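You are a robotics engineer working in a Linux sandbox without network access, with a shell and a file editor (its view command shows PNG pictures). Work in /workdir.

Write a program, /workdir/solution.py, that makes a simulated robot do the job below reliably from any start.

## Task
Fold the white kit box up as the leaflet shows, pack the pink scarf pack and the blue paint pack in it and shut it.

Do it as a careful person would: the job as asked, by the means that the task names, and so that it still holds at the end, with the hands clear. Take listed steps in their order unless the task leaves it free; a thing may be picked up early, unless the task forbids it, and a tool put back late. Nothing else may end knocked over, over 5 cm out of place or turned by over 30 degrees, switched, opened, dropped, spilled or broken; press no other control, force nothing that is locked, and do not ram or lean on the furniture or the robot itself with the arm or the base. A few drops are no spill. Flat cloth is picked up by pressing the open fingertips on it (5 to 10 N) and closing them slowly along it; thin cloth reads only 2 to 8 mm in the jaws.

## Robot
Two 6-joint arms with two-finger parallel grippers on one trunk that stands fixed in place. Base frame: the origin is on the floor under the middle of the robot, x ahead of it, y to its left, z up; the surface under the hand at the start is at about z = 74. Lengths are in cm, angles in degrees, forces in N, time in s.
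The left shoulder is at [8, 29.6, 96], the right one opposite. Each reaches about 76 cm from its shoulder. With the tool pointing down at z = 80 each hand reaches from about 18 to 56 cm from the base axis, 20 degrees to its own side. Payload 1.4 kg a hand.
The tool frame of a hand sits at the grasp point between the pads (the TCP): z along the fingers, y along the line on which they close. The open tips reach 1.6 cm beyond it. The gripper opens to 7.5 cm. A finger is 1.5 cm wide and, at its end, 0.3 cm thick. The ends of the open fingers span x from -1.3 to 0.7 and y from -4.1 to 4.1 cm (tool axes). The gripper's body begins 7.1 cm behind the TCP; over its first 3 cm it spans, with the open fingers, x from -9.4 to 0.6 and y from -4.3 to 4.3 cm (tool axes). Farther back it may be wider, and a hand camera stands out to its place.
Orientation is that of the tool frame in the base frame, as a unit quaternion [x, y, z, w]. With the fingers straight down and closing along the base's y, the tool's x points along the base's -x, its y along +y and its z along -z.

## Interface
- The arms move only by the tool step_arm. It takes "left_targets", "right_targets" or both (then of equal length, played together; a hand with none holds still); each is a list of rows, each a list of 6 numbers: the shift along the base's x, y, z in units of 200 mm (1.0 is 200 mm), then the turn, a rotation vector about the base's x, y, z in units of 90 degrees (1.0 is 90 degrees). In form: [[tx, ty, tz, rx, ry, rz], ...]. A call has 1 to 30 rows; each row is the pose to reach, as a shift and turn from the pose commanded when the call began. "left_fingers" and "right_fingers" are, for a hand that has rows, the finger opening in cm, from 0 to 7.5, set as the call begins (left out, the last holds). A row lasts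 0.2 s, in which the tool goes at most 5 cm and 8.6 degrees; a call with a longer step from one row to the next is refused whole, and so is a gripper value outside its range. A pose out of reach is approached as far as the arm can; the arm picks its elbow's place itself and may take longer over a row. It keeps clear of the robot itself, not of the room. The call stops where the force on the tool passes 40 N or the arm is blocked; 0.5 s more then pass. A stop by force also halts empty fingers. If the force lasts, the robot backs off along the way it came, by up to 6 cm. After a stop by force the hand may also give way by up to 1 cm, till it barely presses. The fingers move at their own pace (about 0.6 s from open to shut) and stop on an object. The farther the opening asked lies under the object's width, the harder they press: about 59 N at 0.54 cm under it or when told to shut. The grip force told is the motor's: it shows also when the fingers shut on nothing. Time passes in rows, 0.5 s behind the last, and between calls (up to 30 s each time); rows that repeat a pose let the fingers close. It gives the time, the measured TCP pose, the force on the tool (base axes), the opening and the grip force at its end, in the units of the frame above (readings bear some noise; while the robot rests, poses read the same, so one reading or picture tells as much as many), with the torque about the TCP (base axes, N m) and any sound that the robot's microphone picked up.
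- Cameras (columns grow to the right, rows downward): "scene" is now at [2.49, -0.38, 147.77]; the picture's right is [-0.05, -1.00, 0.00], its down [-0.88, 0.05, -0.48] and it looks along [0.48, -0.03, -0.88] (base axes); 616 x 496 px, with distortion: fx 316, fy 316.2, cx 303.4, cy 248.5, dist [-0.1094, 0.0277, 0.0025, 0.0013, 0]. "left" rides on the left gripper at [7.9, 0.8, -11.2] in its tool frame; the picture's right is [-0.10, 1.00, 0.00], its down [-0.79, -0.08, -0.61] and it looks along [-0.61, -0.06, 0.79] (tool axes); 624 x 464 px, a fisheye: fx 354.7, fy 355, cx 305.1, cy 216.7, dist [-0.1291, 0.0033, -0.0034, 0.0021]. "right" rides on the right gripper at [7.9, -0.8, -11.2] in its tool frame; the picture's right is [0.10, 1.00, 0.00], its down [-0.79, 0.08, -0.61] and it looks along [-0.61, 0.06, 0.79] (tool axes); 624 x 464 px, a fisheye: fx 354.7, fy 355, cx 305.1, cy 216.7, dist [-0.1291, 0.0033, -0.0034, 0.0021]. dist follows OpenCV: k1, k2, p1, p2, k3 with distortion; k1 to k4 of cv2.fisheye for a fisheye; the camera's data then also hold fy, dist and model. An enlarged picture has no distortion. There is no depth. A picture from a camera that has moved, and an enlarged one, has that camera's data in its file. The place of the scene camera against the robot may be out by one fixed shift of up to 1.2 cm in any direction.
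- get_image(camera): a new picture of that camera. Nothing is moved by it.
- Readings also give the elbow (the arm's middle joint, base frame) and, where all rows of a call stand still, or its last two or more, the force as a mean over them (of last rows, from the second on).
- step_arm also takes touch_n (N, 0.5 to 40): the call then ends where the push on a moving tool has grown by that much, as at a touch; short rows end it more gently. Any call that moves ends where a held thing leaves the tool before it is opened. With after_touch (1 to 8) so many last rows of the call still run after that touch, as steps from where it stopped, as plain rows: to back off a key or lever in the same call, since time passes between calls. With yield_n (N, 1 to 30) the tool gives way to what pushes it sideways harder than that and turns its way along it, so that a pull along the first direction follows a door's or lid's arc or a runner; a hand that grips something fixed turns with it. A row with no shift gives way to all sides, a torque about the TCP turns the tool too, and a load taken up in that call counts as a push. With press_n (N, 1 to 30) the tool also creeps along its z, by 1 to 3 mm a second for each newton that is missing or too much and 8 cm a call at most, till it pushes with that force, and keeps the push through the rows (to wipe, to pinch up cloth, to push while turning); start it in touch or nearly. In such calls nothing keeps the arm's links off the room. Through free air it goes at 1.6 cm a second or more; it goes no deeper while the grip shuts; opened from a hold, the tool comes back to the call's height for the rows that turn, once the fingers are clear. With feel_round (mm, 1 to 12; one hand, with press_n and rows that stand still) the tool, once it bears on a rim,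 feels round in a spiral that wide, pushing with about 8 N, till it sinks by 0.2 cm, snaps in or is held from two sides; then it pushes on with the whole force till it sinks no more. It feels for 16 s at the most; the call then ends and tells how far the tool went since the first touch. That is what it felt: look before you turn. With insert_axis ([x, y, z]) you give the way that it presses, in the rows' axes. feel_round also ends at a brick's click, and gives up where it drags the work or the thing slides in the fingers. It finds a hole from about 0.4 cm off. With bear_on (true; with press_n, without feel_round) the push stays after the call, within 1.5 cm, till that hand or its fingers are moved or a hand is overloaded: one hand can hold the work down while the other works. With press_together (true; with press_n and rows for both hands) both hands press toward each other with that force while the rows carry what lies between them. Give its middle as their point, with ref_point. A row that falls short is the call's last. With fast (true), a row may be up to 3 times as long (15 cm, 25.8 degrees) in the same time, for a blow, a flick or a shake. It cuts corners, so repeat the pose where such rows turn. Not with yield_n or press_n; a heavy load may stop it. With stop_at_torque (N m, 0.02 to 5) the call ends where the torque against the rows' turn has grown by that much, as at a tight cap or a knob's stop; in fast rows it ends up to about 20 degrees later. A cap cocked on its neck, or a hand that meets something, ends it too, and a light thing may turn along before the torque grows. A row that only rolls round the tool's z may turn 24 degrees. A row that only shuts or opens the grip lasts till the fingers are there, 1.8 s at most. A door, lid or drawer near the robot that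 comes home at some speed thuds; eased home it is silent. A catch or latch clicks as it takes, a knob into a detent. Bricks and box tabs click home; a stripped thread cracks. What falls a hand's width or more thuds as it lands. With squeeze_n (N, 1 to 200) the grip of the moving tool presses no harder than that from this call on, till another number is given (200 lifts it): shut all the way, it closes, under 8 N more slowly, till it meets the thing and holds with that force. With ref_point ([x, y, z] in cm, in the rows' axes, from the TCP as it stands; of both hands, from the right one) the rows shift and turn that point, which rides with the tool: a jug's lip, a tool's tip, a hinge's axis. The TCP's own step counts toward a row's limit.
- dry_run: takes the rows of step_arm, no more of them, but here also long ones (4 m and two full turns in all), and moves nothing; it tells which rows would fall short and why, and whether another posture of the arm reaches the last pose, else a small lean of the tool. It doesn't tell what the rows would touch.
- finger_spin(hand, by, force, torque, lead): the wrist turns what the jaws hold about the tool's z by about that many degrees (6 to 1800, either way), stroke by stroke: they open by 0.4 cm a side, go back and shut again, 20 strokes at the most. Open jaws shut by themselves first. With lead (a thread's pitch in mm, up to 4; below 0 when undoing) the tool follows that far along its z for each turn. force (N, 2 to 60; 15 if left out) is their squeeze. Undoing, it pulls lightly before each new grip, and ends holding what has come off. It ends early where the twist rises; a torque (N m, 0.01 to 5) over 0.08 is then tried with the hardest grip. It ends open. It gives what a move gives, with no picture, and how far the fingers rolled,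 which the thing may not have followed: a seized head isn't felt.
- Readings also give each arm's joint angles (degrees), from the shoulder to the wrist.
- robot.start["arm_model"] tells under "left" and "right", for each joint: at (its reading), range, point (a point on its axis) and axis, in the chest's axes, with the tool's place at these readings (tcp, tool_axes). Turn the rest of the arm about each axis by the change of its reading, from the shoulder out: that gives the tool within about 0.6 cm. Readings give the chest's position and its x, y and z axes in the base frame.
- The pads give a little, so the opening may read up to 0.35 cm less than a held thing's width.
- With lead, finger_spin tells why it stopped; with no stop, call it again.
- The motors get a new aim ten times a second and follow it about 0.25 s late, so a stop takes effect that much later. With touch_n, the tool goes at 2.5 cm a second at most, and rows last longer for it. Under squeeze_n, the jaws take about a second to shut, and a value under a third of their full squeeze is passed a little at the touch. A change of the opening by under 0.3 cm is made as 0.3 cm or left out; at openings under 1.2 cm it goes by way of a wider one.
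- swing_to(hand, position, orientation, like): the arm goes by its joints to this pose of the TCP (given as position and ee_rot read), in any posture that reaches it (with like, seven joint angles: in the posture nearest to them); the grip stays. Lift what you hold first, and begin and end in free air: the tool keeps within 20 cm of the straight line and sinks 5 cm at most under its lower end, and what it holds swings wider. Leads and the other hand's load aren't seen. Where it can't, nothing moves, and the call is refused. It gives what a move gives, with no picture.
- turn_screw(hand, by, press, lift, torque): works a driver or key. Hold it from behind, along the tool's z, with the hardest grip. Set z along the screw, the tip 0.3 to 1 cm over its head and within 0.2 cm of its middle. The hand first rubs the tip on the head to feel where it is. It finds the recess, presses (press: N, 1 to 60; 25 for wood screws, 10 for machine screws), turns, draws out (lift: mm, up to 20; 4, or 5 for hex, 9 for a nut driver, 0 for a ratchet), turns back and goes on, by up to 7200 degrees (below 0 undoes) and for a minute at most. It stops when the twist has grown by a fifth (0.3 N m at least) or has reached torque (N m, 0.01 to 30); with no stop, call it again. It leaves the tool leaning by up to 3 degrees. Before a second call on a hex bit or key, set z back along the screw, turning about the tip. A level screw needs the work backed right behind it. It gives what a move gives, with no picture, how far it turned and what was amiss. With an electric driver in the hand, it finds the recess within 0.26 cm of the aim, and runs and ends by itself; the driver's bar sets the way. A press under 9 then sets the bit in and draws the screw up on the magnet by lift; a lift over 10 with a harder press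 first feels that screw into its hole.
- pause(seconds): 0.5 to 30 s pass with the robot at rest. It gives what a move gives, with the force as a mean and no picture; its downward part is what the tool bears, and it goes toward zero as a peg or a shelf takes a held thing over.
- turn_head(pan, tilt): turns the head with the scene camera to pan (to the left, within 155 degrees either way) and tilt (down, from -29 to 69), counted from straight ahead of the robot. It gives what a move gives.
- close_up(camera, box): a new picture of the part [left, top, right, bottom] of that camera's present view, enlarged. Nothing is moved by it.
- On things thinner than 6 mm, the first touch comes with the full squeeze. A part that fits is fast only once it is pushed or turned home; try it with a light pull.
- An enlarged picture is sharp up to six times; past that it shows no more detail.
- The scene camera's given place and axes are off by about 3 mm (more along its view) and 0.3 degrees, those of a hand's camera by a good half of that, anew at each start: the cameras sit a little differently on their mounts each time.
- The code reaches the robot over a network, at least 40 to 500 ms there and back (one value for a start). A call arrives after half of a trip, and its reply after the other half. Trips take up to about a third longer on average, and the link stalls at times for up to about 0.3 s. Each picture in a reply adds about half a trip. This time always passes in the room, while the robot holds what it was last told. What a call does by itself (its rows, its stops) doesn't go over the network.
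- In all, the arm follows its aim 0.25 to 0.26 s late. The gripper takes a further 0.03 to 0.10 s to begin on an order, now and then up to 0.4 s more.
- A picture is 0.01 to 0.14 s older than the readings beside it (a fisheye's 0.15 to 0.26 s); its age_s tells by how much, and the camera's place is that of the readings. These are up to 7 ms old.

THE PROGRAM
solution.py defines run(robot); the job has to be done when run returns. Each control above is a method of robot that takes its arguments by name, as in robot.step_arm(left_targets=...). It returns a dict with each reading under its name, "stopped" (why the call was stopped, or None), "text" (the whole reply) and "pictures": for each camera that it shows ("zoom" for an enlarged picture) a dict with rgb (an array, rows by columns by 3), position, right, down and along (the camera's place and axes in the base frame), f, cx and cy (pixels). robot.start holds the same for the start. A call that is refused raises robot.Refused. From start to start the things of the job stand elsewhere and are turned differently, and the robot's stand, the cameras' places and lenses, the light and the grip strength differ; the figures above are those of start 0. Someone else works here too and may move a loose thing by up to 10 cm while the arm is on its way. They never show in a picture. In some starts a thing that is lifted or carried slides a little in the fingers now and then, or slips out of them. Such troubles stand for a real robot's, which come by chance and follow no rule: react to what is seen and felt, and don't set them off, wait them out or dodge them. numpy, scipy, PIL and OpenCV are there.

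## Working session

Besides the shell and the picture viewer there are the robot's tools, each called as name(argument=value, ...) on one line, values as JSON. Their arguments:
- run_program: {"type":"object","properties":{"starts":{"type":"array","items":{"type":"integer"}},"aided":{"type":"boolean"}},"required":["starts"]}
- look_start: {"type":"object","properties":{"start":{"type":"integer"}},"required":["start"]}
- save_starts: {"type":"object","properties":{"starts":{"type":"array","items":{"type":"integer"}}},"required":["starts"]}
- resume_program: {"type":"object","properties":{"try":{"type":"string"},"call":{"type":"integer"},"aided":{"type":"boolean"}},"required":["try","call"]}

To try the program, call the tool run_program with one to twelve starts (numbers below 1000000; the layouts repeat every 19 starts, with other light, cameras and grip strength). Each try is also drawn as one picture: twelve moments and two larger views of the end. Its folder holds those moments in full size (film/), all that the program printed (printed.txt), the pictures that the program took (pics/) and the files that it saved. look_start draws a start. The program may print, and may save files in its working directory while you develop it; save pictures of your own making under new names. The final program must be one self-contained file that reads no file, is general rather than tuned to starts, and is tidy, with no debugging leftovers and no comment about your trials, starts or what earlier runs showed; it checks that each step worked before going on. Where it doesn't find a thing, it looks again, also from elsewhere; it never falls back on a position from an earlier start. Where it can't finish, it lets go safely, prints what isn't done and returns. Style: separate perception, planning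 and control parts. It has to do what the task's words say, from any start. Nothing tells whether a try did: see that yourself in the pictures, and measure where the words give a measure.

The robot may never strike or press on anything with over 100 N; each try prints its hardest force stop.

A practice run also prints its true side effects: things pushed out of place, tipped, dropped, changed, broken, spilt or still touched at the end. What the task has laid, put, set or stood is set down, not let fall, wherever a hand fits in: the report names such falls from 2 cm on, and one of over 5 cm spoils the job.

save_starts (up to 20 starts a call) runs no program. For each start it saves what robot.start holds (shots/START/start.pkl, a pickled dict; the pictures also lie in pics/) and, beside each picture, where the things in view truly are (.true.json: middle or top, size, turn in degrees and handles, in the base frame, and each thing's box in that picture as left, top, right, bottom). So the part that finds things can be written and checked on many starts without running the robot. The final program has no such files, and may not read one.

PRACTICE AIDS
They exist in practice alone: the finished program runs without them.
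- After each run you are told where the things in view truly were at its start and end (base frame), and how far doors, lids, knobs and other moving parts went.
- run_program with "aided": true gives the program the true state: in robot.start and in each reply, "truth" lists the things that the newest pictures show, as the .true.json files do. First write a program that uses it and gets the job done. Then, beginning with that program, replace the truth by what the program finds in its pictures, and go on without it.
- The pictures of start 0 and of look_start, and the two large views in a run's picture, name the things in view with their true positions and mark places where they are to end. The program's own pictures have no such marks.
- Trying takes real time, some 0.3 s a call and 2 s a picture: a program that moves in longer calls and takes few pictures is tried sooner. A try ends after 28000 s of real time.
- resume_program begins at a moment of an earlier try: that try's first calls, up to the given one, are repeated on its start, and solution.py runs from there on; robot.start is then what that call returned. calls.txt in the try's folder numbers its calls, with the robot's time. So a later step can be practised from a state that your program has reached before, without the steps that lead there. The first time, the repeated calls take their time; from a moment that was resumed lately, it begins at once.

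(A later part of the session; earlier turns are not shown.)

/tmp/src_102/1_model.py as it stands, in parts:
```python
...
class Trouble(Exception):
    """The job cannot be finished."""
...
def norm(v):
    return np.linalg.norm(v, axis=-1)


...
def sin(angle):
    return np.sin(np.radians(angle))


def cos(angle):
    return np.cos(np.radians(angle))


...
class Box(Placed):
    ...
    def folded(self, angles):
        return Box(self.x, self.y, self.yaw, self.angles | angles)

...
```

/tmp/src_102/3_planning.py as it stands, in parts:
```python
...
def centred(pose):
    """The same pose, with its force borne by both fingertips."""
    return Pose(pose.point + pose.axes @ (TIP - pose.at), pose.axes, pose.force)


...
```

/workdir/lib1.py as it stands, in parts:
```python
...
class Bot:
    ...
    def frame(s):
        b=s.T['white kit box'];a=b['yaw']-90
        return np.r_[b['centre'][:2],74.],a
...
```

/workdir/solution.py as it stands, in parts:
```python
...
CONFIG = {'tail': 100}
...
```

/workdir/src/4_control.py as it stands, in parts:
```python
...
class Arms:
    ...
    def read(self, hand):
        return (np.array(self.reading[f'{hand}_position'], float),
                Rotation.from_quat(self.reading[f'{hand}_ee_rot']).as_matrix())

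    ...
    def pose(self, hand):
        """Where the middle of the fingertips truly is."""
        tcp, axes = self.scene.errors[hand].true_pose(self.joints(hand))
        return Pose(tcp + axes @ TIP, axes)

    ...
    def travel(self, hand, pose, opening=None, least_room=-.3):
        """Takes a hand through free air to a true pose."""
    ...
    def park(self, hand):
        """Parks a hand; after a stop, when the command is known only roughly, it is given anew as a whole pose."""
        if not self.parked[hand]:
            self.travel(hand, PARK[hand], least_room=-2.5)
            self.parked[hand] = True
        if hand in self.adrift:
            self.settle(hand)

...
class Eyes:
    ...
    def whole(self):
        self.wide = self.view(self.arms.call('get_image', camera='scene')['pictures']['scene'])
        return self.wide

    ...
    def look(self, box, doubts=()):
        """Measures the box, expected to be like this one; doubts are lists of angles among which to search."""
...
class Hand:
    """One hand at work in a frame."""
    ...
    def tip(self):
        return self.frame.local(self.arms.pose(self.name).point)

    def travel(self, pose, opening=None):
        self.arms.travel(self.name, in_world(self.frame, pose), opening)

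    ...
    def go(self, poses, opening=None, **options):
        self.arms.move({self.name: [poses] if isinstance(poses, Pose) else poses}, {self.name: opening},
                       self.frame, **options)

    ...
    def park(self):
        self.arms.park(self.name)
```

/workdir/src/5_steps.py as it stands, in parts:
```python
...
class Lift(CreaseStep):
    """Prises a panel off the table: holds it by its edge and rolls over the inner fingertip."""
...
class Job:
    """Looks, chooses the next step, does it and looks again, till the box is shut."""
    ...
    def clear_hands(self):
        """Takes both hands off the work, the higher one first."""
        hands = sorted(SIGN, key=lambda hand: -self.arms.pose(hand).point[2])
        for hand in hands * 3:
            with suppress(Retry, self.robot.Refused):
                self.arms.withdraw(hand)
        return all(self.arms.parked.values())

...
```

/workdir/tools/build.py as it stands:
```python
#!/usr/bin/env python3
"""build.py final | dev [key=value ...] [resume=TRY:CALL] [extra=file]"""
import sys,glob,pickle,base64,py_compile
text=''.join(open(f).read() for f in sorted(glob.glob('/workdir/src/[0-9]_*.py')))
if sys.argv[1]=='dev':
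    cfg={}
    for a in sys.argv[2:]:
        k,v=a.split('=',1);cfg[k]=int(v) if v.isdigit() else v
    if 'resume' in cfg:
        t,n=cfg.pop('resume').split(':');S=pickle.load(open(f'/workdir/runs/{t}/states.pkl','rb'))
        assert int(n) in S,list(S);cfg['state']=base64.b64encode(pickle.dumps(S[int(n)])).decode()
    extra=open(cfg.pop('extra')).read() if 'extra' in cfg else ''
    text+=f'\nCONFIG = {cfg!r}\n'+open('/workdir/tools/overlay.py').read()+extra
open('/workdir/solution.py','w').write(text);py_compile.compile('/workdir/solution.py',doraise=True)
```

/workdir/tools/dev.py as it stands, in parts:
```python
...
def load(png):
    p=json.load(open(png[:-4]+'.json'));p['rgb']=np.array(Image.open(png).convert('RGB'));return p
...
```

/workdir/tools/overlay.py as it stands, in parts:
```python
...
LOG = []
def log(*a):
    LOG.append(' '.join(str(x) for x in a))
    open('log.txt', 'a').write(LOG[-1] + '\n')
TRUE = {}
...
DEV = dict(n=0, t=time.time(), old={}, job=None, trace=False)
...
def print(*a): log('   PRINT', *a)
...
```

```bash
cd /workdir && sed -n '1,/^class Overfold/p' src/5_steps.py; for n in 274 291 326; do python3 tools/lg.py 108_start155 t $n | cut -c1-140 | head -11; done
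```

```text
# ============================================================================= steps of the job

Progress = namedtuple('Progress', 'box locked packed tries')


def leaning(lean, flip, pitch):
    """Tool axes that close along u, with the fingers tipped toward u by lean."""
    return rot(-Y, lean) @ down(-90 * flip, pitch)


def spring_back(angle):
    """Where a crease comes to rest after it has been bent this far."""
    return .67 * angle - 11


def spare_box(ways, box, without=()):
    """Makes those ways dearer in which the hand would brush raised parts of the box."""
    points = box.local(box.rim(1.2, without))
    for way in ways:
        tcp, axes = stacked(way.poses)
        way.cost += 12 * max(0, .5 - hand_gap(tcp + axes @ TIP, axes, way.opening, points).min())
    return ways


class Step:
    """A piece of the job: its ways, its motions, what should come of it and what has to be measured after it."""
    pack = None

    def roles(self, scene, box, hand):
        """For each part that the other hand plays: its ways, and the key poses of the step that go with it."""
        return []

    def rate(self, scene, box, ways, places):
        """The ease of these ways (columns), were the box at each of the places (rows)."""
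        return scene.rate(ways, places)

    def outcome(self, progress):
        return progress._replace(box=progress.box.folded(self.folds(progress.box)))

    def folds(self, box):
        return {}

    def doubts(self, box):
        return []


class HeldStep(Step):
    """A step during which the other hand holds the blank down with its shut fingertips."""

    def roles(self, scene, box, hand):
        ways, points = [], np.r_[box.rim(1.2), scene.loose_points()]
        angles = np.array(list(itertools.product((-15, 0, 15, 30, 42), range(-45, 46, 15), range(-105, 106, 30))))
        costs = .3 * (abs(angles[:, 0] - 10) + abs(angles[:, 1])) + .04 * abs(angles[:, 2])
        for spot in self.spots(box):
            point = np.r_[spot, CARD]
            tip = box.world(point)
            axes = down(atan(*(tip - shoulder(hand))[1::-1]), angles[:, 0], angles[:, 1]) @ rot(Z, angles[:, 2])
            tips, near = np.tile(tip, (len(axes), 1)), points[norm(points - tip) < 18]
            gap = np.minimum(hand_gap(tips, axes, 0, near), hand_gap(tips + 3 * Z, axes, 0, near))
            usable = (gap > .5) & (scene.ease(hand, tips + 8 * Z - axes @ TIP, axes) > FAIR)
            ways += [Way(hand, [Pose(point, box.axes.T @ axes[k], -13 * Z)], costs[k] + 8 * max(0, 1.5 - gap[k]), point)
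                     for k in np.flatnonzero(usable)]
        return [(ways, slice(None))]

    def perform(self, eyes, way):
        box, press = eyes.scene.box, way.helpers[0].poses[0]
        holder, hand, spot = Hand(eyes, OTHER[way.hand], box), Hand(eyes, way.hand, box), pushing(press, NO_FORCE)
        holder.approach(raised(spot, 8), 0)
        holder.go([raised(spot, .8), raised(spot, -.25)], step=2)
        holder.go(press._replace(point=holder.tip()), step=1)
        self.work(hand, way, box)
        hand.park()
        holder.go([spot, raised(spot, 8)], step=2)


# -------------------------------------------------------------------- panels that lie on the table

class Straddle:
    """Poses of a hand whose fingers stand on both sides of a crease and close across it."""

    def __init__(self, hinge, away, length, flip, pitch, shift):
        self.length, self.flip, self.pitch, self.out, self.along = length, flip, pitch, heading(away), heading(away - 90)
        self.origin, self.upright = np.r_[hinge, 0] - shift * flip * self.along, down(away - 90 * flip, pitch)
        self.corner = max(.7 * sin(pitch), -1.3 * sin(pitch))        # how far a tipped finger's corner hangs down

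    def pose(self, out, up, roll=0., push=0., opening=0.):
        """The inner fingertip so far out from the crease and so high, the hand rolled inward and pushing down."""
        return Pose(self.origin + out * self.out + (up + self.corner) * Z, rot(self.along, roll) @ self.upright,
                    -push * Z, TIP - self.flip * opening / 2 * Y)

    def feet(self):
        return [self.origin - 2 * self.out, self.origin + (self.length + 1.5) * self.out]

    def seat(self, hand, angle, inset, squeeze, push, least):
        """Sets one fingertip inside the crease and draws the other along the table against the panel's edge."""
        span = self.length * cos(angle) + inset
        opening = min(7.4, span + 1)
        hand.approach(self.pose(-inset - .2, 7, opening=opening), opening)
        hand.go(self.pose(-inset - .2, 1.2, opening=opening), step=2.5)
        hand.go(self.pose(-inset - .2, 0, opening=opening), step=.5, wait=1)
        hand.go(centred(self.pose(-inset - .2, .2, -1, push, opening)), step=1.2)
        hand.go(centred(self.pose(-inset, .2, -1, push, span + .1)), least, squeeze_n=squeeze, wait=7)

    def pinch(self, hand, angle, inset):
        """Takes a raised panel upright between the fingers; gives the fingertips' distance from the crease."""
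        radius = max(self.length * (1 - sin(angle)), self.length / 2)
        if angle > 45:
            astride = self.pose(radius * cos(angle), radius * sin(angle))
            hand.approach(raised(astride, 5), 4.5)
            hand.go(astride, step=2)
            hand.go(self.pose(0, .2 + radius, 0, 2), 0, squeeze_n=50, wait=5)
        else:
            self.seat(hand, angle, inset, 10, 8, 0)
            rise = radius / (1 - sin(angle))
            hand.go([self.pose(self.length / 2 * cos(a), .2 + rise * (sin(a) - sin(angle)), 0, 2)
                     for a in np.linspace(angle, 90, 4)[1:]], 0, squeeze_n=50, wait=3)
        hand.expect_grip(.1, .8)
        return radius


class CreaseStep(Step):
    """A step on the crease of a side, the wall top, the flap or a wing."""
    LENGTHS = {'side': 4.98, 'top': 5.5, 'flap': 4.17, 'wing': 4.17}
    SHIFTS = {'side': (0, -3, 3), 'top': (0, -1.5, 1.5), 'flap': (0, -3, 3), 'wing': (0, -1.5, 1.5)}

    def __init__(self, name):
        self.name, self.kind = name, name.split()[-1]

    def ways(self, scene, box):
        ways, panel = [], PANELS[self.name]
        for flip, pitch, shift in itertools.product((1, -1), range(-15, 31, 5), self.SHIFTS[self.kind]):
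            straddle = Straddle(panel.hinge, panel.away, self.LENGTHS[self.kind], flip, pitch, shift)
            ways += [Way(hand, self.key_poses(straddle), .6 * abs(pitch) + abs(shift), straddle.feet(), straddle=straddle)
                     for hand in SIGN]
        return spare_box(ways, box, carried_by(self.name))

    def doubts(self, box):
        return [angles_of(self.name)]


class Lift(CreaseStep):
    """Prises a panel off the table: holds it by its edge and rolls over the inner fingertip."""
    ROLL, PUSH = 48, 18

    def __init__(self, name):
        super().__init__(name)
        self.inset = min(1.4, 6.45 - self.LENGTHS[self.kind])
        self.expected = 15 if self.kind == 'top' else 28

    def __str__(self):
        return f'lift the {self.name}'

    def key_poses(self, straddle):
        places = (-self.inset, .2), (-self.inset, 7), (-self.inset, .2, self.ROLL, 15)
        return [straddle.pose(*place, opening=7.4) for place in places]

    def folds(self, box):
        return {self.name: self.expected}

    def perform(self, eyes, way):
        hand, straddle = Hand(eyes, way.hand, eyes.scene.box), way.straddle
        straddle.seat(hand, hand.frame[self.name], self.inset, 14, self.PUSH, straddle.length - .7)
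        opening = hand.opening()
        out = (hand.tip() - straddle.origin) @ straddle.out - opening / 2
        top = self.ROLL
        if opening < self.inset + straddle.length * cos(self.ROLL):        # it stands already, or the squeeze alone has lifted it
            top, self.expected = 0, 50
        hand.go([straddle.pose(out, .2, roll, self.PUSH, opening - roll / 80) for roll in np.linspace(0, top, 5)[1:]],
                step=10, swing=25, fast=True)
        hand.go(straddle.pose(out, .3, top, 4, hand.opening()))
        hand.go(straddle.pose(out, .5, top, 0, 7.4), 7.4, wait=1)
        hand.go([straddle.pose(out - .5, 3, .8 * top, 0, 7.4), straddle.pose(out - 1, 7, 0, 0, 7.4)])


class Overfold(CreaseStep):
[274] 379s > lift the wall top right e9 c4 flip=-1 pitch=5 at=(13.3 -1.5) 
 [276] r (19.4 -1.5 7.2)(11.9 -1.5 7.2) F (-5 -0 -0) box (0.3 0.2 0.2) 1 
 [278] r (19.5 -1.5 1.6)(12.1 -1.5 1.6) F (1 1 1) box (0.3 0.2 0.2) 1 
 [279] r (19.6 -1.5 0.5)(12.2 -1.5 0.4) F (-2 -0 1) box (0.3 0.2 0.2) 1 
 [280] r (19.2 -1.3 -0.4)(11.8 -1.3 -0.2) F (4 -0 16) box (0.2 0.2 0.2) 1 
 [281] r (18.7 -1.3 -0.4)(11.8 -1.3 -0.2) F (3 -0 16) box (0.3 0.2 0.2) 1 
 [282] STOP stopped in row 4 (right hand): the arm was blocked (hand on something 
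 [282] r (15.6 -1.4 4.7)(12.5 -1.5 1.1) F (1 0 -1) box (0.3 0.2 0.2) 1 
 [283] l (17.2 50.7 22.5)w0.00 F (-0 0 0) box (0.3 0.2 0.2) 1 
 [284] r (15.5 -1.4 4.6)(12.3 -1.5 1.0) F (1 0 0) box (0.3 0.2 0.2) 1 
 PRINT lift the wall top: stopped in row 4 (right hand): the arm was blocked (hand on something outside); the commanded pose is now the meas
[291] 398s > lift the wall top right e9 c4 flip=1 pitch=5 at=(13.3 1.5) 
 [292] r (12.1 1.6 7.3)(19.4 1.6 7.3) F (10 -1 -1) box (0.2 0.1 0.2) 1 
 [294] r (12.2 1.6 1.6)(19.5 1.6 1.6) F (-0 0 1) box (0.2 0.1 0.2) 1 
 [295] r (12.3 1.6 0.4)(19.6 1.6 0.5) F (-0 -1 0) box (0.2 0.1 0.2) 1 
 [296] r (11.9 1.5 -0.3)(19.2 1.5 -0.5) F (3 -1 17) box (0.2 0.1 0.1) 1 
 [297] r (11.9 1.5 -0.3)(18.8 1.5 -0.5) F (4 0 16) box (0.2 0.1 0.1) 1 
 [298] r (11.4 1.6 0.0)(14.9 1.6 3.5) F (-1 1 15) box (0.2 0.1 0.1) 1 
 [299] r (11.7 1.6 0.4)(15.0 1.6 3.9) F (1 -1 5) box (0.2 0.1 0.2) 1 
 [300] r (12.0 1.4 0.5)(16.9 1.4 6.0) F (-1 -0 -1) box (0.2 0.1 0.2) 1 
 [301] r (10.8 1.4 7.2)(18.2 1.4 7.2) F (-12 -0 0) box (0.2 0.1 0.2) 1 
 [302] r (-19.2 -20.2 22.4)(-15.8 -13.6 22.4) F (2 -1 2) box (0.2 0.1 0.2) 1 
[326] 442s > lift the wall top right e9 c4 flip=-1 pitch=5 at=(13.3 -1.5) 
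 [328] r (19.4 -1.5 7.2)(12.1 -1.5 7.2) F (-10 -2 0) box (0.2 0.1 0.2) 1 
 [330] r (19.6 -1.6 1.6)(12.3 -1.5 1.6) F (0 -0 2) box (0.2 0.1 0.2) 1 
 [331] r (19.5 -1.6 0.4)(12.1 -1.6 0.4) F (-2 -0 1) box (0.2 0.1 0.2) 1 
 [332] r (19.1 -1.4 -0.5)(11.8 -1.4 -0.2) F (-1 -0 16) box (0.2 0.1 0.1) 1 
 [333] r (18.8 -1.4 -0.5)(11.8 -1.4 -0.2) F (4 1 17) box (0.2 0.1 0.2) 1 
 [334] r (15.0 -1.3 3.6)(11.4 -1.3 -0.0) F (-3 0 14) box (0.2 0.1 0.2) 1 
 [335] r (15.0 -1.5 3.9)(11.7 -1.5 0.4) F (1 -1 3) box (0.2 0.1 0.1) 1 
 [336] r (16.8 -1.5 6.0)(11.9 -1.5 0.6) F (-0 -1 -2) box (0.2 0.1 0.2) 1 
 [337] r (18.1 -1.6 7.2)(10.7 -1.6 7.2) F (-12 -0 -1) box (0.2 0.1 0.2) 1 
 [339] r (-19.1 -20.1 22.4)(-15.8 -13.5 22.4) F (2 -2 2) box (0.2 0.1 0.2) 1 
```

```bash
cd /workdir && cat > /tmp/a.py <<'E'
import glob,re,os,pickle,numpy as np,sys
kind=sys.argv[1]
for r in sorted(glob.glob('runs/*')):
    if not os.path.exists(r+'/states.pkl') or int(r[5:8])<int(sys.argv[2]): continue
    S=pickle.load(open(r+'/states.pkl','rb')); K=sorted(S); t=open(r+'/log.txt').read()
    for m in re.finditer(r'^\[(\d+)\] \d+s > lift the (?:left |right )?'+kind+r' (left|right) e(\d+) c\d+ flip=(-?1) pitch=(-?\d+) at=\((.*?)\)(.*?)   =: at',t,re.M|re.S):
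        n=int(m[1]); 
        if 'been moved' in m[7] or n==K[-1]: continue
        a,b=S[n],S[K[K.index(n)+1]]; name=[x for x in b['true'] if x.endswith(kind) and x in m[0].split('\n')[0]][0]
        rows=re.findall(r'\] [lr] \((.*?)\)\((.*?)\) F \((.*?)\) box \((.*?)\)',m[7]); rows=[[np.array(x.split(),float) for x in row] for row in rows]
        k=[i for i,x in enumerate(rows) if x[2][2]>9][:3]
        if len(k)<2: print(r[5:],n,'odd');continue
        seat,roll=rows[k[1]],rows[k[1]+1]; i,o=sorted(seat[:2],key=lambda p:p[0]); bx=a['box']
        sh=np.array([8,29.6 if m[2]=='left' else -29.6]); u=np.array([np.cos(np.radians(bx[2])),np.sin(np.radians(bx[2]))]); p=np.array(bx[:2])+13.3*u-sh
        rel=(bx[2]-np.degrees(np.arctan2(p[1],p[0]))+180)%360-180
        print(f"{r[5:8]}_{r[14:]:3} {n} {m[2][0]} e{m[3]:2} f{m[4]:2} p{m[5]:2} far{np.hypot(*p):.0f} rel{rel:4.0f} in {i[0]-seat[3][0]:.1f} {i[2]:4.1f} out {o[0]-seat[3][0]:.1f} {o[2]:4.1f} w {np.linalg.norm(seat[0]-seat[1]):.1f}>{np.linalg.norm(roll[0]-roll[1]):.1f} zin {min(roll[0][2],roll[1][2]):4.1f} {'BLK' if 'blocked' in m[7] else '   '} {a['true'][name]['now']:.0f}>{b['true'][name]['now']:.0f}")
E
python3 /tmp/a.py "wall top" 94
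```

```text
094_23  246 l e10 f1  p25 far53 rel  54 in 12.4  0.1 out 18.9 -0.1 w 6.5>4.8 zin  1.3 BLK 0>14
094_25  221 r e12 f1  p0  far39 rel  -1 in 11.6 -0.2 out 18.4 -0.4 w 6.8>5.0 zin  1.1 BLK 1>18
094_26  230 r e10 f1  p5  far46 rel -11 in 11.0 -0.2 out 17.7 -0.4 w 6.7>4.8 zin  0.7 BLK -0>2
094_26  245 r e9  f-1 p5  far46 rel -11 in 11.1 -0.2 out 17.7 -0.4 w 6.6>4.8 zin  1.0 BLK 2>4
094_26  262 r e10 f-1 p15 far46 rel -11 in 11.1 -0.1 out 17.7 -0.3 w 6.6>4.8 zin  0.6 BLK 4>17
094_29  245 l e16 f1  p10 far47 rel  94 in 12.5 -0.4 out 18.5 -0.7 w 6.0>5.0 zin -0.3     -0>14
094_30  257 r e10 f-1 p5  far46 rel  -5 in 11.3 -0.3 out 18.1 -0.5 w 6.8>5.0 zin  1.0 BLK -0>9
094_30  389 l e13 f1  p25 far55 rel  72 in 11.2 -0.2 out 17.7 -0.5 w 6.5>5.0 zin  1.3     9>12
094_31  225 r e12 f1  p5  far44 rel  20 in 12.1 -0.3 out 19.0 -0.5 w 6.9>4.8 zin  0.9 BLK -0>17
098_32  294 l e16 f1  p5  far44 rel  76 in 12.1 -0.1 out 18.6 -0.4 w 6.5>5.6 zin -0.1     -0>14
098_33  342 l e13 f1  p20 far53 rel  73 in 12.1  0.1 out 18.8 -0.2 w 6.7>4.8 zin  0.1     -0>6
098_33  355 l e13 f1  p20 far53 rel  73 in 12.2  0.1 out 18.7 -0.2 w 6.5>5.4 zin  0.2     6>20
098_start34 279 odd
098_34  292 l e14 f1  p15 far45 rel 102 in 12.5 -0.2 out 18.6 -0.5 w 6.1>5.0 zin -0.1     1>14
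098_35  274 l e16 f1  p5  far43 rel  80 in 12.8 -0.0 out 19.4 -0.3 w 6.6>5.7 zin  0.0     -0>16
098_36  266 l e16 f1  p5  far44 rel  85 in 11.6 -0.0 out 18.2 -0.3 w 6.6>5.5 zin -0.0     -0>15
098_37  250 r e9  f1  p5  far45 rel  -0 in 11.7 -0.1 out 18.4 -0.3 w 6.7>5.0 zin -0.0     -0>1
098_37  263 r e9  f1  p5  far45 rel  -0 in 11.6 -0.1 out 18.4 -0.3 w 6.8>4.8 zin  1.3 BLK 1>19
098_42  247 l e10 f1  p30 far54 rel  54 in 12.6 -0.0 out 19.0 -0.3 w 6.4>5.0 zin  1.1 BLK 0>8
098_42  262 l e10 f1  p30 far54 rel  54 in 12.4 -0.0 out 19.1 -0.3 w 6.7>4.7 zin  1.0 BLK 8>13
098_45  226 l e12 f1  p20 far51 rel  64 in 11.8  0.1 out 18.2 -0.2 w 6.4>5.0 zin  0.1     -0>12
103_38  238 l e14 f1  p10 far50 rel  64 in 11.8 -0.4 out 18.3 -0.7 w 6.5>5.4 zin -0.4     1>17
103_39  255 l e16 f1  p5  far44 rel  84 in 12.6 -0.1 out 19.2 -0.3 w 6.6>5.0 zin  0.0     1>16
103_40  271 l e13 f1  p10 far33 rel  94 in 11.3 -0.0 out 17.6 -0.3 w 6.3>5.2 zin  0.0     -0>12
103_41  279 r e9  f-1 p5  far44 rel  -1 in 11.4 -0.2 out 18.1 -0.3 w 6.7>4.7 zin  0.0     -0>3
103_41  294 r e9  f-1 p5  far44 rel  -1 in 11.3 -0.2 out 18.1 -0.4 w 6.8>4.9 zin -0.0     3>9
103_44  277 r e11 f1  p0  far38 rel  -1 in 11.5 -0.3 out 18.1 -0.5 w 6.6>5.4 zin -0.1     2>16
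103_49  299 l e12 f1  p15 far51 rel  71 in 12.0 -0.1 out 18.2 -0.4 w 6.2>4.8 zin -0.1     -0>4
103_49  312 l e13 f1  p20 far51 rel  71 in 11.8 -0.1 out 18.2 -0.4 w 6.4>4.5 zin  0.0     4>4
103_49  325 l e13 f1  p20 far51 rel  71 in 11.6 -0.1 out 18.1 -0.4 w 6.5>5.1 zin  0.0     4>18
103_50  236 r e12 f1  p0  far43 rel  16 in 12.1 -0.4 out 18.9 -0.6 w 6.8>5.5 zin -0.2     -0>6
103_50  251 r e12 f1  p0  far43 rel  15 in 12.2 -0.3 out 19.0 -0.5 w 6.8>5.7 zin -0.2     6>19
103_64  217 r e9  f1  p0  far48 rel  -9 in 12.8 -0.2 out 19.2 -0.3 w 6.4>5.0 zin -0.1     -0>1
103_64  230 r e9  f1  p0  far48 rel  -9 in 12.5 -0.2 out 19.2 -0.4 w 6.7>4.8 zin  0.9 BLK 1>1
103_64  245 l e11 f1  p25 far52 rel  63 in 12.6 -0.0 out 19.2 -0.2 w 6.6>4.8 zin  0.1     1>2
103_64  258 l e11 f1  p25 far52 rel  63 in 12.5  0.0 out 19.2 -0.2 w 6.7>5.0 zin  0.1     2>10
108_120 278 r e11 f-1 p5  far38 rel  -2 in 12.0 -0.0 out 18.7 -0.2 w 6.7>4.7 zin  0.2     0>1
108_120 293 r e11 f-1 p5  far38 rel  -2 in 12.0 -0.0 out 18.7 -0.2 w 6.7>5.2 zin  0.2     1>1
108_120 308 r e11 f-1 p5  far38 rel  -2 in 12.0 -0.1 out 18.7 -0.2 w 6.7>4.7 zin  0.2     1>3
108_120 333 r e11 f-1 p5  far38 rel  -2 in 12.1 -0.1 out 18.7 -0.2 w 6.6>4.8 zin  1.1 BLK 3>17
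108_145 245 r e12 f1  p0  far42 rel  19 in 11.4 -0.4 out 18.3 -0.7 w 6.9>4.7 zin -0.3     -0>4
108_145 267 r e12 f1  p0  far42 rel  19 in 11.3 -0.4 out 18.3 -0.7 w 7.0>4.7 zin -0.3     4>15
108_155 274 r e9  f-1 p5  far45 rel  -0 in 11.5 -0.2 out 18.4 -0.4 w 6.9>4.8 zin  1.1 BLK 0>0
108_155 291 r e9  f1  p5  far45 rel  -0 in 11.7 -0.3 out 18.6 -0.5 w 6.9>4.9 zin  0.0     0>0
108_155 304 r e9  f1  p5  far45 rel  -0 in 11.6 -0.3 out 18.6 -0.5 w 7.0>5.0 zin -0.0     0>0
108_155 326 r e9  f-1 p5  far45 rel  -0 in 11.6 -0.2 out 18.6 -0.5 w 7.0>5.1 zin -0.0     0>0
108_155 341 r e9  f-1 p5  far45 rel  -0 in 11.6 -0.2 out 18.6 -0.4 w 7.0>5.4 zin -0.0     0>0
108_155 356 r e9  f-1 p5  far45 rel  -0 in 11.6 -0.2 out 18.5 -0.4 w 6.9>5.4 zin -0.0     0>0
108_155 380 r e9  f-1 p5  far45 rel  -0 in 11.7 -0.2 out 18.5 -0.4 w 6.8>4.8 zin  1.0 BLK 0>0
108_155 397 r e9  f1  p5  far45 rel  -0 in 11.7 -0.2 out 18.5 -0.4 w 6.8>4.8 zin  1.0 BLK 0>0
```

```bash
cd /workdir && sed -n '/^def give/,/^def cover/p;/^class ArmError/,/def joints_for/p' src/1_model.py; grep -n "failures" src/*.py; sed -n '/    def ranked/,/    def room/p' src/3_planning.py; sed -n '/^def centred/,/^def /p' src/3_planning.py; grep -n "'inner wall': " -A2 src/1_model.py
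```

```text
def give(hand, q, force, at=TIP):
    """The joint angles to command so that the tool's point `at` exerts a force, and the lag that this calls for."""
    chain = forward(hand, q)
    levers = np.cross(chain.joint_axes, ((chain.tcp + chain.axes @ at)[..., None, :] - chain.joints) / 100)
    angles = np.degrees(dot(levers, force[..., None, :]) / JOINT_STIFFNESS)
    lag = norm(forward(hand, q + angles).tcp - chain.tcp)
    return q + angles * (MOST_LAG / np.maximum(lag, MOST_LAG))[..., None], lag


def gravity_torque(hand, q):
    chain = forward(hand, q)
    joints = chain.joints
    centres = np.concatenate([(joints[..., 1:4, :] + joints[..., 2:5, :]) / 2,
                              joints[..., 4:5, :] + 6 * chain.axes[..., None, :, 2]], -2)
    moments = np.cross((centres[..., None, :, :] - joints[..., None, :]) / 100, -9.81 * LINK_MASS[:, None] * Z)
    borne = np.arange(4) >= np.minimum(np.arange(6) - 1, 3)[:, None]
    return dot((moments * borne[..., None]).sum(-2), chain.joint_axes)


def both_sides(balls):
    return np.array([(x, sign * y, z, r) for x, y, z, r in balls for sign in ((1, -1) if y else (1,))])


# Balls (x, y, z, radius) that cover the open hand, for keeping off the trunk and the leaflet.
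HAND_COVER = both_sides([(-1.33, 2.95, -2.48, 3.49), (-8.07, 4.64, -6.13, 2.85), (-.33, 4.69, -5.47, 2.64),
                         (.15, 3.85, 1.25, 1.43), (-4.5, 3.6, -10, 3.57), (8.69, 0, -12.13, 2.5),
                         (5.69, 0, -11.8, 2.1)])
COVER_RADII = np.r_[HAND_COVER[:, 3], 4.14, 4.14, 5.56, 3.6, 3.6, 3.6, 4.5]
HAND_CORNERS = both_sides([(-9.4, 4.3, -7.1, 0), (.6, 4.3, -7.1, 0), (10, 2, -10.5, 0)])[:, :3]
# Closer fitting balls of the forearm, the wrist link and the hand, for keeping the arms apart.
FOREARM_BALLS = both_sides([(2.3, 0, 1.1, 3.3), (-.5, 0, -2.2, 4.6), (-1, 0, -8.2, 4.8), (-.7, 0, -16.2, 3.2),
                            (0, 0, -23.4, 5.2), (.3, 0, 1.7, 3.4)])
WRIST_BALLS = both_sides([(-.6, 0, -1.3, 3.9), (.1, 0, .9, 3.2), (-7.1, 0, .9, 2.9), (-6.9, 0, -1.9, 2.9)])
HAND_BALLS = both_sides([(8.6, 0, -12, 1.8), (4.5, 0, -12, 1.5), (-4.3, 0, -12.6, 2.8), (-9.2, 3.2, -7, 1.3),
                         (-4.6, 3.3, -8.3, 1.4), (0, 3.7, -7.3, 1.2), (-.3, 0, 0, 1), (-2, 0, -3.5, 1.8)])
BALL_RADII = np.r_[FOREARM_BALLS[:, 3], WRIST_BALLS[:, 3], HAND_BALLS[:, 3]]


def placed(origin, axes, points):
    return origin[..., None, :] + points[..., :3] @ np.swapaxes(axes, -1, -2)


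def cover(chain):
class ArmError:
    """How the true pose of a tool differs from its readings: joint offsets, sag and a shift."""
    SAG = np.array([0, .05, .15, .35, 1.2, 0])                 # degrees per N m
    SPREAD = np.r_[[2] * 6, .01, .05, .07, .2, .4, .01, 1.2, 1.2, .4, .3, .3, [.15] * 3, [.2] * 3]

    def __init__(self, hand, values=np.zeros(len(SPREAD))):
        self.hand = hand
        self.offset, self.sag, self.shift, tilt, self.camera_shift, camera_turn = np.split(values, [6, 12, 15, 17, 20])
        self.tilt, self.camera_turn = turn(np.r_[tilt, 0]), turn(camera_turn)

    def bend(self, q):
        return self.offset + (self.SAG + self.sag) * gravity_torque(self.hand, q)

    def true_pose(self, q):
        tcp, axes = forward(self.hand, q + self.bend(q))[:2]
        return self.tilt @ (tcp - TABLE * Z) + TABLE * Z + self.shift, self.tilt @ axes

    def joints_for(self, tcp, axes):
src/3_planning.py:71:        self.failures = []                         # steps and ways that have failed with the box in its present place
src/3_planning.py:137:        failed = [way for name, way in self.failures if name == str(step) and box is self.box]
src/5_steps.py:1118:            scene.failures.clear()
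src/5_steps.py:1120:            scene.failures.append((str(step), way))
    def ranked(self, ways, box, least):
        """The ways that are easy enough with the box there, best first."""
        ease = self.rate(ways, np.array([[box.x, box.y, box.yaw]]))[0]
        for way, value in zip(ways, ease):
            way.ease = value
        return sorted((way for way in ways if way.ease >= least),
                      key=lambda way: way.cost - 2 * min(way.ease, 12) - .4 * min(way.ease, 25))

    def promising(self, step, ways, box):
        """Makes the ways dearer that have failed once with the box there, and drops those that have failed twice."""
        failed = [way for name, way in self.failures if name == str(step) and box is self.box]
        faults = [sum(map(way.resembles, failed)) for way in ways]
        for way, count in zip(ways, faults):
            way.cost += 6 * count
        return [way for way, count in zip(ways, faults) if count < 2]

    def choose(self, step, box, least):
        """The best way of doing a step with the box there, with the other hand's parts in it; None if there is none."""
        loose, roles = self.loose_points(step.pack), {}

        def helper(way, batches, keys):
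            taken = self.way_balls([way], box)[:, keys]
            for batch, wanted in batches:
                apart = np.flatnonzero(arm_gap(wanted, taken).min(1) > 1.5 + least / 8)
                if len(apart):
                    return batch[apart[0]]
            return None

        def batched(ways):
            ways = self.ranked(ways, box, least)[:900]
            return [(ways[k:k + 60], self.way_balls(ways[k:k + 60], box)) for k in range(0, len(ways), 60)]

        for way in self.ranked(self.promising(step, step.ways(self, box), box), box, least)[:20]:
            tcp, axes = stacked([in_world(box, pose) for pose in way.poses])
            if hand_gap(tcp + axes @ TIP, axes, way.opening, loose).min() < .6:
                continue
            other = OTHER[way.hand]
            if other not in roles:
                roles[other] = [(batched(ways), keys) for ways, keys in step.roles(self, box, other)]
            way.helpers = [helper(way, *role) for role in roles[other]]
            if all(way.helpers):
                return way
        return None

    def room(self, box, places):
def centred(pose):
    """The same pose, with its force borne by both fingertips."""
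    return Pose(pose.point + pose.axes @ (TIP - pose.at), pose.axes, pose.force)


def stacked(poses):
310:        'inner wall': Panel('wall top', (13.93, 0), 0, mirrored(
311-            [(18.76, 2.93), (19.06, 3.12), (19.06, 6.18), (18.76, 6.37), (18.76, 7.99), (13.93, 8.28)])),
312-        'back wall': Panel('base', (-8.15, 0), 180, mirrored([(-8.15, 8.6), (-13.26, 8.6)])),
--
333:LOCKED = {'front wall': 90, 'wall top': 90, 'inner wall': 90, 'right front ear': 90, 'left front ear': 90}
334-TABS = 2
335-FRONT_EARS = [NAMES.index(f'{side} front ear') for side in SIDES]
```

```bash
cd /workdir && grep -n "^JOINT_STIFFNESS" src/1_model.py; cat > /tmp/x4.py <<'E'
def perform(self, eyes, way):
    hand, st = Hand(eyes, way.hand, eyes.scene.box), way.straddle
    DEV['trace'] = False
    for seat_roll, squeeze, push, inset in CONFIG['trials']:
        span = st.length + inset; opening = min(7.4, span + 1)
        hand.travel(st.pose(-inset - .2, 5, opening=opening), opening)
        hand.go(st.pose(-inset - .2, 1.2, opening=opening), step=2.5)
        hand.go(st.pose(-inset - .2, 0, opening=opening), step=.5, wait=1)
        hand.go(centred(st.pose(-inset - .2, .2, seat_roll, push, opening)), step=1.2)
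        hand.go(centred(st.pose(-inset, .2, seat_roll, push, span + .1)), st.length - .7, squeeze_n=squeeze, wait=7)
        opening = hand.opening(); out = (hand.tip() - st.origin) @ st.out - opening / 2
        def tell():
            p = hand.arms.pose(hand.name); ax = hand.frame.axes.T @ p.axes
            eyes.whole()
            return f"[{np.degrees(np.arcsin(ax[2,1]))*st.flip:.0f}° w{hand.opening():.2f} {TRUE['wall top']['now']:.0f}/{TRUE['inner wall']['now']:.0f}/{TRUE['front wall']['now']:.0f}]"
        s = f'{seat_roll, squeeze, push, inset} out{out:.1f} ' + tell()
        for roll in (6, 12, 20, 30, 40):
            hand.go(st.pose(out, .2, roll, push, opening - roll / 80), step=10, swing=25, fast=True); s += tell()
            if hand.opening() < 5.1 or TRUE['wall top']['now'] > 12: break
        log(s)
        hand.go(st.pose(out, .3, roll, 4, hand.opening())); hand.go(st.pose(out, .5, roll, 0, 7.4), 7.4, wait=1)
        hand.go([st.pose(out - .5, 3, .8 * roll, 0, 7.4), st.pose(out - 1, 5, 0, 0, 7.4)])
    raise Trouble('dev stop')
Lift.perform = perform
CONFIG['trials'] = [(-1, 14, 18, .95), (-4, 14, 18, .95), (-7, 14, 18, .95), (-1, 19, 18, .95), (-4, 19, 18, .95), (-4, 14, 18, .4)]
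_plan = Job.plan
Job.plan = lambda self, steps: _plan(self, [Lift('wall top')])
E
python3 tools/build.py dev resume=108_start155:274 extra=/tmp/x4.py tail=1500
```

```text
116:JOINT_STIFFNESS = np.array([80, 80, 80, 10, 10, 10.])        # N m per radian
```

resume_program(try="108_start155", call=274, aided=true)

```text
start 155: the program ran to its end; ended at 626 s after 77 calls; force stops 0; side effects: none; picture: runs/109_start155/film.png
truly, at the start (base frame, cm): white kit box middle [37.0, -15.9, 74.1], turned 117.0 degrees; pink scarf pack middle [47.4, 8.2, 75.0], turned -151.0 degrees; white kit box inside top [36.9, -16.0, 74.3], turned 117.0 degrees; blue paint pack middle [64.7, 6.3, 74.9], turned -66.0 degrees; white kit box back wall middle [27.5, -20.8, 74.1], turned to -0.0 degrees (shut 90.0, open 0.0); white kit box right back ear middle [22.4, -10.9, 74.1], turned to 0.0 degrees (shut 90.0, open 0.0); white kit box right side middle [31.9, -6.0, 74.1], turned to 0.0 degrees (shut 90.0, open 0.0); white kit box lid middle [18.4, -25.5, 74.1], turned to 0.0 degrees (shut 90.0, open 0.0); white kit box left back ear middle [32.7, -30.8, 74.1], turned to 0.0 degrees (shut 90.0, open 0.0); white kit box right lid wing middle [13.5, -16.6, 74.1], turned to 0.0 degrees (shut 90.0, open 0.0); white kit box left side middle [42.2, -25.9, 74.1], turned to 0.0 degrees (shut 90.0, open 0.0); white kit box front wall middle [46.5, -11.0, 74.1], turned to -0.0 degrees (shut 90.0, open 0.0); white kit box right front ear middle [41.4, -1.0, 74.1], turned to -0.0 degrees (shut 90.0, open 0.0); white kit box left lid wing middle [22.8, -34.7, 74.1], turned to 0.0 degrees (shut 90.0, open 0.0); white kit box wall top middle [49.1, -9.7, 74.1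], turned to -0.0 degrees (shut 90.0, open 0.0); white kit box left front ear middle [51.7, -20.9, 74.1], turned to -0.0 degrees (shut 90.0, open 0.0)
truly, at the end (base frame, cm): white kit box middle [35.6, -15.3, 74.2], turned 118.0 degrees; pink scarf pack middle [47.4, 8.2, 75.0], turned -151.0 degrees; white kit box inside top [35.4, -15.4, 74.3], turned 118.0 degrees; blue paint pack middle [64.7, 6.3, 74.9], turned -66.0 degrees; kit box leaflet middle [46.4, -44.2, 87.3], turned -140.0 degrees; white kit box left lid wing middle [21.5, -34.2, 74.2], turned to 0.2 degrees (shut 90.0, open 0.0); white kit box left back ear middle [31.3, -24.3, 76.9], turned to 87.0 degrees (shut 90.0, open 0.0); white kit box left side middle [39.7, -23.1, 76.7], turned to 85.7 degrees (shut 90.0, open 0.0); white kit box lid middle [17.0, -25.0, 74.1], turned to -0.0 degrees (shut 90.0, open 0.0); white kit box back wall middle [26.1, -20.3, 74.1], turned to 0.0 degrees (shut 90.0, open 0.0); white kit box right back ear middle [21.8, -12.1, 76.7], turned to -7.3 degrees (shut 90.0, open 0.0); white kit box left front ear middle [49.4, -18.5, 76.7], turned to -7.6 degrees (shut 90.0, open 0.0); white kit box right lid wing middle [12.0, -16.2, 74.2], turned to 0.1 degrees (shut 90.0, open 0.0); white kit box right side middle [31.4, -7.4, 76.7], turned to 84.4 degrees (shut 90.0, open 0.0); white kit box front wall middle [45.1, -10.3, 74.2], turned to -0.1 degrees (shut 90.0, open 0.0); white kit box wall top middle [47.6, -9.0, 74.2], turned to -0.2 degrees (shut 90.0, open 0.0)
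truly, parts that move: white kit box back wall turns from 90 (shut) to 0 (open) degrees: -0 at the start, -0.9 to 2.3 on the way, 0 at the end; white kit box right back ear turns from 90 (shut) to 0 (open) degrees: 0 at the start, -22.1 to 0 on the way, -7.3 at the end; white kit box right side turns from 90 (shut) to 0 (open) degrees: 0 at the start, 0 to 144.1 on the way, 84.4 at the end; white kit box lid turns from 90 (shut) to 0 (open) degrees: 0 at the start, -0.1 to 0.1 on the way, -0 at the end; white kit box left back ear turns from 90 (shut) to 0 (open) degrees: 0 at the start, -22.7 to 147.7 on the way, 87 at the end; white kit box right lid wing turns from 90 (shut) to 0 (open) degrees: 0 at the start, 0 to 0.1 on the way, 0.1 at the end; white kit box left side turns from 90 (shut) to 0 (open) degrees: 0 at the start, 0 to 144.4 on the way, 85.7 at the end; white kit box front wall turns from 90 (shut) to 0 (open) degrees: -0 at the start, -9.3 to 0.7 on the way, -0.1 at the end
[275] 238s prepared: at (36.2 -15.0 27.4) err (-0.2 -0.3 -0.6) RS=85/84 RFE=-7/-7 RBE=-7/-7 LS=88/86 LFE=-8/-8 LBE=88/88 LW=3/0
   leaflet (40.0 -36.7 -49.9) ([46.4, -44.2, 87.3], -140.0)
   blue paint pack (64.4 5.8 114.1) ([64.7, 6.3, 74.9], -66.0)
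   pink scarf pack (47.0 7.8 27.4) ([47.4, 8.2, 75.0], -151.0)
[276] 240s > lift the wall top right e9 c4 flip=-1 pitch=5 at=(13.3 -1.5) 
(-1, 14, 18, 0.95) out-1.5 [-2° w6.98 1/0/-0][6° w6.95 6/6/-0][13° w5.67 9/9/-0][21° w5.00 10/14/-0]
(-4, 14, 18, 0.95) out0.1 [-4° w4.88 -0/0/-0][5° w4.81 -0/0/-0]
(-7, 14, 18, 0.95) out1.1 [-5° w4.82 0/0/-0][6° w4.81 -0/0/-0]
(-1, 19, 18, 0.95) out-1.2 [-3° w5.42 1/0/-0][6° w4.99 4/7/-0]
(-4, 19, 18, 0.95) out-0.1 [-4° w5.04 -0/0/-0][6° w4.70 -0/0/-0]
(-4, 14, 18, 0.4) out0.2 [-4° w4.93 -0/0/-0][6° w4.86 -0/0/-0]
   PRINT Stopped: dev stop. Not done: fold the right back ear in, crease the right back ear, lift the wall top, fold the right front ear in, crease the right front ear, fold the left front ear in, cre
```

```bash
cd /workdir && python3 - <<'E'
s=open('/tmp/x4.py').read()
s=s.replace("for seat_roll, squeeze, push, inset in","for seat_roll, squeeze, push, inset, later in").replace("step=10, swing=25, fast=True); s","step=10, swing=25, fast=True, squeeze_n=later); s").replace("{seat_roll, squeeze, push, inset}","{seat_roll, squeeze, push, inset, later}")
s=s.replace("if hand.opening() < 5.1 or TRUE['wall top']['now'] > 12: break","if hand.opening() < 5.1 or TRUE['wall top']['now'] > 15: break")
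import re
s=re.sub(r"CONFIG\['trials'\] = .*","CONFIG['trials'] = [(-1, 9, 18, .95, 9), (-1, 14, 18, .95, 9), (-1, 14, 18, .95, 6), (-1, 14, 24, .95, 14), (0, 11, 22, .95, 11), (0, 9, 22, .95, 9)]",s)
open('/tmp/x4.py','w').write(s)
E
python3 tools/build.py dev resume=108_start155:274 extra=/tmp/x4.py tail=900
```

```text
(no output)
```

resume_program(try="108_start155", call=274, aided=true)

```text
start 155: the program ran to its end; ended at 649 s after 99 calls; force stops 0; side effects: none; picture: runs/110_start155/film.png
truly, at the start (base frame, cm): white kit box middle [37.0, -15.9, 74.1], turned 117.0 degrees; pink scarf pack middle [47.4, 8.2, 75.0], turned -151.0 degrees; white kit box inside top [36.9, -16.0, 74.3], turned 117.0 degrees; blue paint pack middle [64.7, 6.3, 74.9], turned -66.0 degrees; white kit box back wall middle [27.5, -20.8, 74.1], turned to -0.0 degrees (shut 90.0, open 0.0); white kit box right back ear middle [22.4, -10.9, 74.1], turned to 0.0 degrees (shut 90.0, open 0.0); white kit box right side middle [31.9, -6.0, 74.1], turned to 0.0 degrees (shut 90.0, open 0.0); white kit box lid middle [18.4, -25.5, 74.1], turned to 0.0 degrees (shut 90.0, open 0.0); white kit box left back ear middle [32.7, -30.8, 74.1], turned to 0.0 degrees (shut 90.0, open 0.0); white kit box right lid wing middle [13.5, -16.6, 74.1], turned to 0.0 degrees (shut 90.0, open 0.0); white kit box left side middle [42.2, -25.9, 74.1], turned to 0.0 degrees (shut 90.0, open 0.0); white kit box front wall middle [46.5, -11.0, 74.1], turned to -0.0 degrees (shut 90.0, open 0.0); white kit box right front ear middle [41.4, -1.0, 74.1], turned to -0.0 degrees (shut 90.0, open 0.0); white kit box left lid wing middle [22.8, -34.7, 74.1], turned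 to 0.0 degrees (shut 90.0, open 0.0); white kit box wall top middle [49.1, -9.7, 74.1], turned to -0.0 degrees (shut 90.0, open 0.0); white kit box left front ear middle [51.7, -20.9, 74.1], turned to -0.0 degrees (shut 90.0, open 0.0)
truly, at the end (base frame, cm): white kit box middle [34.8, -15.5, 74.2], turned 118.0 degrees; pink scarf pack middle [47.4, 8.2, 75.0], turned -151.0 degrees; white kit box inside top [34.6, -15.6, 74.3], turned 118.0 degrees; blue paint pack middle [64.7, 6.3, 74.9], turned -66.0 degrees; kit box leaflet middle [46.4, -44.2, 87.3], turned -140.0 degrees; white kit box left back ear middle [30.5, -24.5, 76.9], turned to 87.0 degrees (shut 90.0, open 0.0); white kit box left lid wing middle [20.7, -34.4, 74.2], turned to 0.2 degrees (shut 90.0, open 0.0); white kit box left side middle [38.9, -23.4, 76.7], turned to 85.7 degrees (shut 90.0, open 0.0); white kit box lid middle [16.2, -25.2, 74.1], turned to -0.0 degrees (shut 90.0, open 0.0); white kit box back wall middle [25.3, -20.5, 74.1], turned to 0.0 degrees (shut 90.0, open 0.0); white kit box right back ear middle [21.1, -12.2, 76.7], turned to -7.3 degrees (shut 90.0, open 0.0); white kit box left front ear middle [48.6, -18.7, 76.7], turned to -7.7 degrees (shut 90.0, open 0.0); white kit box right lid wing middle [11.3, -16.3, 74.2], turned to 0.1 degrees (shut 90.0, open 0.0); white kit box right side middle [30.7, -7.6, 76.7], turned to 84.4 degrees (shut 90.0, open 0.0); white kit box front wall middle [44.3, -10.6, 74.2], turned to -0.1 degrees (shut 90.0, open 0.0); white kit box wall top middle [46.9, -9.2, 74.2], turned to 2.5 degrees (shut 90.0, open 0.0)
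truly, parts that move: white kit box back wall turns from 90 (shut) to 0 (open) degrees: -0 at the start, -0 to 0.2 on the way, 0 at the end; white kit box right back ear turns from 90 (shut) to 0 (open) degrees: 0 at the start, -7.3 to 0 on the way, -7.3 at the end; white kit box right side turns from 90 (shut) to 0 (open) degrees: 0 at the start, 0 to 84.5 on the way, 84.4 at the end; white kit box lid turns from 90 (shut) to 0 (open) degrees: 0 at the start, 0 to 0 on the way, -0 at the end; white kit box left back ear turns from 90 (shut) to 0 (open) degrees: 0 at the start, 0 to 87.6 on the way, 87 at the end; white kit box right lid wing turns from 90 (shut) to 0 (open) degrees: 0 at the start, 0 to 0.1 on the way, 0.1 at the end; white kit box left side turns from 90 (shut) to 0 (open) degrees: 0 at the start, 0 to 85.8 on the way, 85.7 at the end; white kit box front wall turns from 90 (shut) to 0 (open) degrees: -0 at the start, -0.6 to -0 on the way, -0.1 at the end
 the wall top right e9 c4 flip=-1 pitch=5 at=(13.3 -1.5) 
(-1, 9, 18, 0.95, 9) out-1.3 [-2° w6.80 1/0/-0][6° w6.79 6/6/-0][12° w6.44 10/9/-0][19° w4.84 1/-0/-0]
(-1, 14, 18, 0.95, 9) out-1.4 [-2° w6.55 1/-0/-0][6° w6.53 5/5/-0][12° w6.21 9/9/-0][19° w4.97 1/-0/-0]
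(-1, 14, 18, 0.95, 6) out-1.4 [-2° w6.37 1/-0/-0][6° w6.10 5/5/-0][12° w6.07 9/8/-0][19° w4.82 1/-0/-0]
(-1, 14, 24, 0.95, 14) out-1.6 [-3° w6.12 1/-0/-0][6° w6.08 6/6/-0][11° w6.05 9/9/-0][20° w4.91 1/-0/-0]
(0, 11, 22, 0.95, 11) out-1.6 [-2° w5.87 1/-0/-0][6° w5.83 5/5/-0][12° w5.56 8/8/-0][19° w4.70 0/-0/-0]
(0, 9, 22, 0.95, 9) out-1.4 [-2° w5.35 1/0/-0][6° w5.33 4/5/-0][11° w5.29 8/8/-0][19° w5.27 12/12/-0][30° w4.97 17/17/-0]
   PRINT Stopped: dev stop. Not done: fold the right back ear in, crease the right back ear, lift the wall top, fold the right front ear in, crease the right front ear, fold the left front ear in, cre
```

```bash
cd /workdir && cat > /tmp/x4.py <<'E'
def perform(self, eyes, way):
    st = way.straddle
    DEV['trace'] = False
    for T in CONFIG['trials']:
        T = dict(dict(seat=-1, sq=14, push=18, inset=.95, later=None, least=4.8, rows=4, top=48, pre=0, dz=.2), **T); v = type('T', (), T); shown = {k: x for k, x in T.items() if any(k in t for t in CONFIG['trials'])}
        hand = Hand(eyes, way.hand, eyes.scene.box); push, inset = v.push, v.inset
        span = st.length + inset; opening = min(7.4, span + 1)
        def tell():
            p = hand.arms.pose(hand.name); ax = hand.frame.axes.T @ p.axes
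            eyes.whole()
            return f"[{np.degrees(np.arcsin(ax[2,1]))*st.flip:.0f}° w{hand.opening():.2f} {TRUE['wall top']['now']:.0f}/{TRUE['inner wall']['now']:.0f}/{TRUE['front wall']['now']:.0f}]"
        hand.travel(st.pose(-inset - .2, 7, opening=opening), opening)
        hand.go(st.pose(-inset - .2, 1.2, opening=opening), step=2.5)
        hand.go(st.pose(-inset - .2, 0, opening=opening), step=.5, wait=1)
        hand.go(centred(st.pose(-inset - .2, .2, v.seat, push, opening)), step=1.2)
        hand.go(centred(st.pose(-inset, .2, v.seat, push, span + .1)), v.least, squeeze_n=v.sq, wait=7)
        opening = hand.opening(); out = (hand.tip() - st.origin) @ st.out - opening / 2
        s = f'{shown} out{out:.1f} w{opening:.2f} '
        try:
            if v.pre: hand.go(st.pose(out, .2, v.pre, push, opening), step=10, swing=25, fast=True); s += f'w{hand.opening():.2f}'
            hand.go([st.pose(out, v.dz, roll, push, opening - roll / 80) for roll in np.linspace(v.pre, v.top, v.rows + 1)[1:]], step=14, swing=25, fast=True, squeeze_n=v.later or v.sq)
            s += tell()
            hand.go(st.pose(out, .3, v.top, 4, hand.opening())); hand.go(st.pose(out, .5, v.top, 0, 7.4), 7.4, wait=1)
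            hand.go([st.pose(out - .5, 3, .8 * v.top, 0, 7.4), st.pose(out - 1, 7, 0, 0, 7.4)]); hand.park()
        except Retry as e:
            s += ' STOP ' + tell(); DEV['job'].clear_hands()
        eyes.look(eyes.scene.box.folded({n: TRUE[n]['now'] for n in ('wall top', 'inner wall')}))
        OUT.append(s + f" => {TRUE['wall top']['now']:.0f}/{TRUE['inner wall']['now']:.0f}")
        if TRUE['wall top']['now'] + TRUE['inner wall']['now'] > CONFIG.get('enough', 8): break
    LOG[:] = OUT
    raise KeyboardInterrupt
OUT = []
Lift.perform = perform
_plan = Job.plan
Job.plan = lambda self, steps: _plan(self, [Lift('wall top')])
_run2 = _run
def _run(robot):
    with suppress(KeyboardInterrupt): _run2(robot)
E
cat > /tmp/mk.sh <<'E'
cd /workdir; (cat /tmp/x4.py; echo "CONFIG['trials'] = $2") > /tmp/x5.py; python3 tools/build.py dev resume=$1 extra=/tmp/x5.py tail=1200
E
sh /tmp/mk.sh 108_start155:274 "[dict(), dict(least=3.6), dict(least=3.6,rows=2), dict(least=3.6,sq=10,later=18), dict(least=3.6,sq=10,later=18,pre=7), dict(least=3.6,sq=10,later=14,inset=.2)]"
```

```text
(no output)
```

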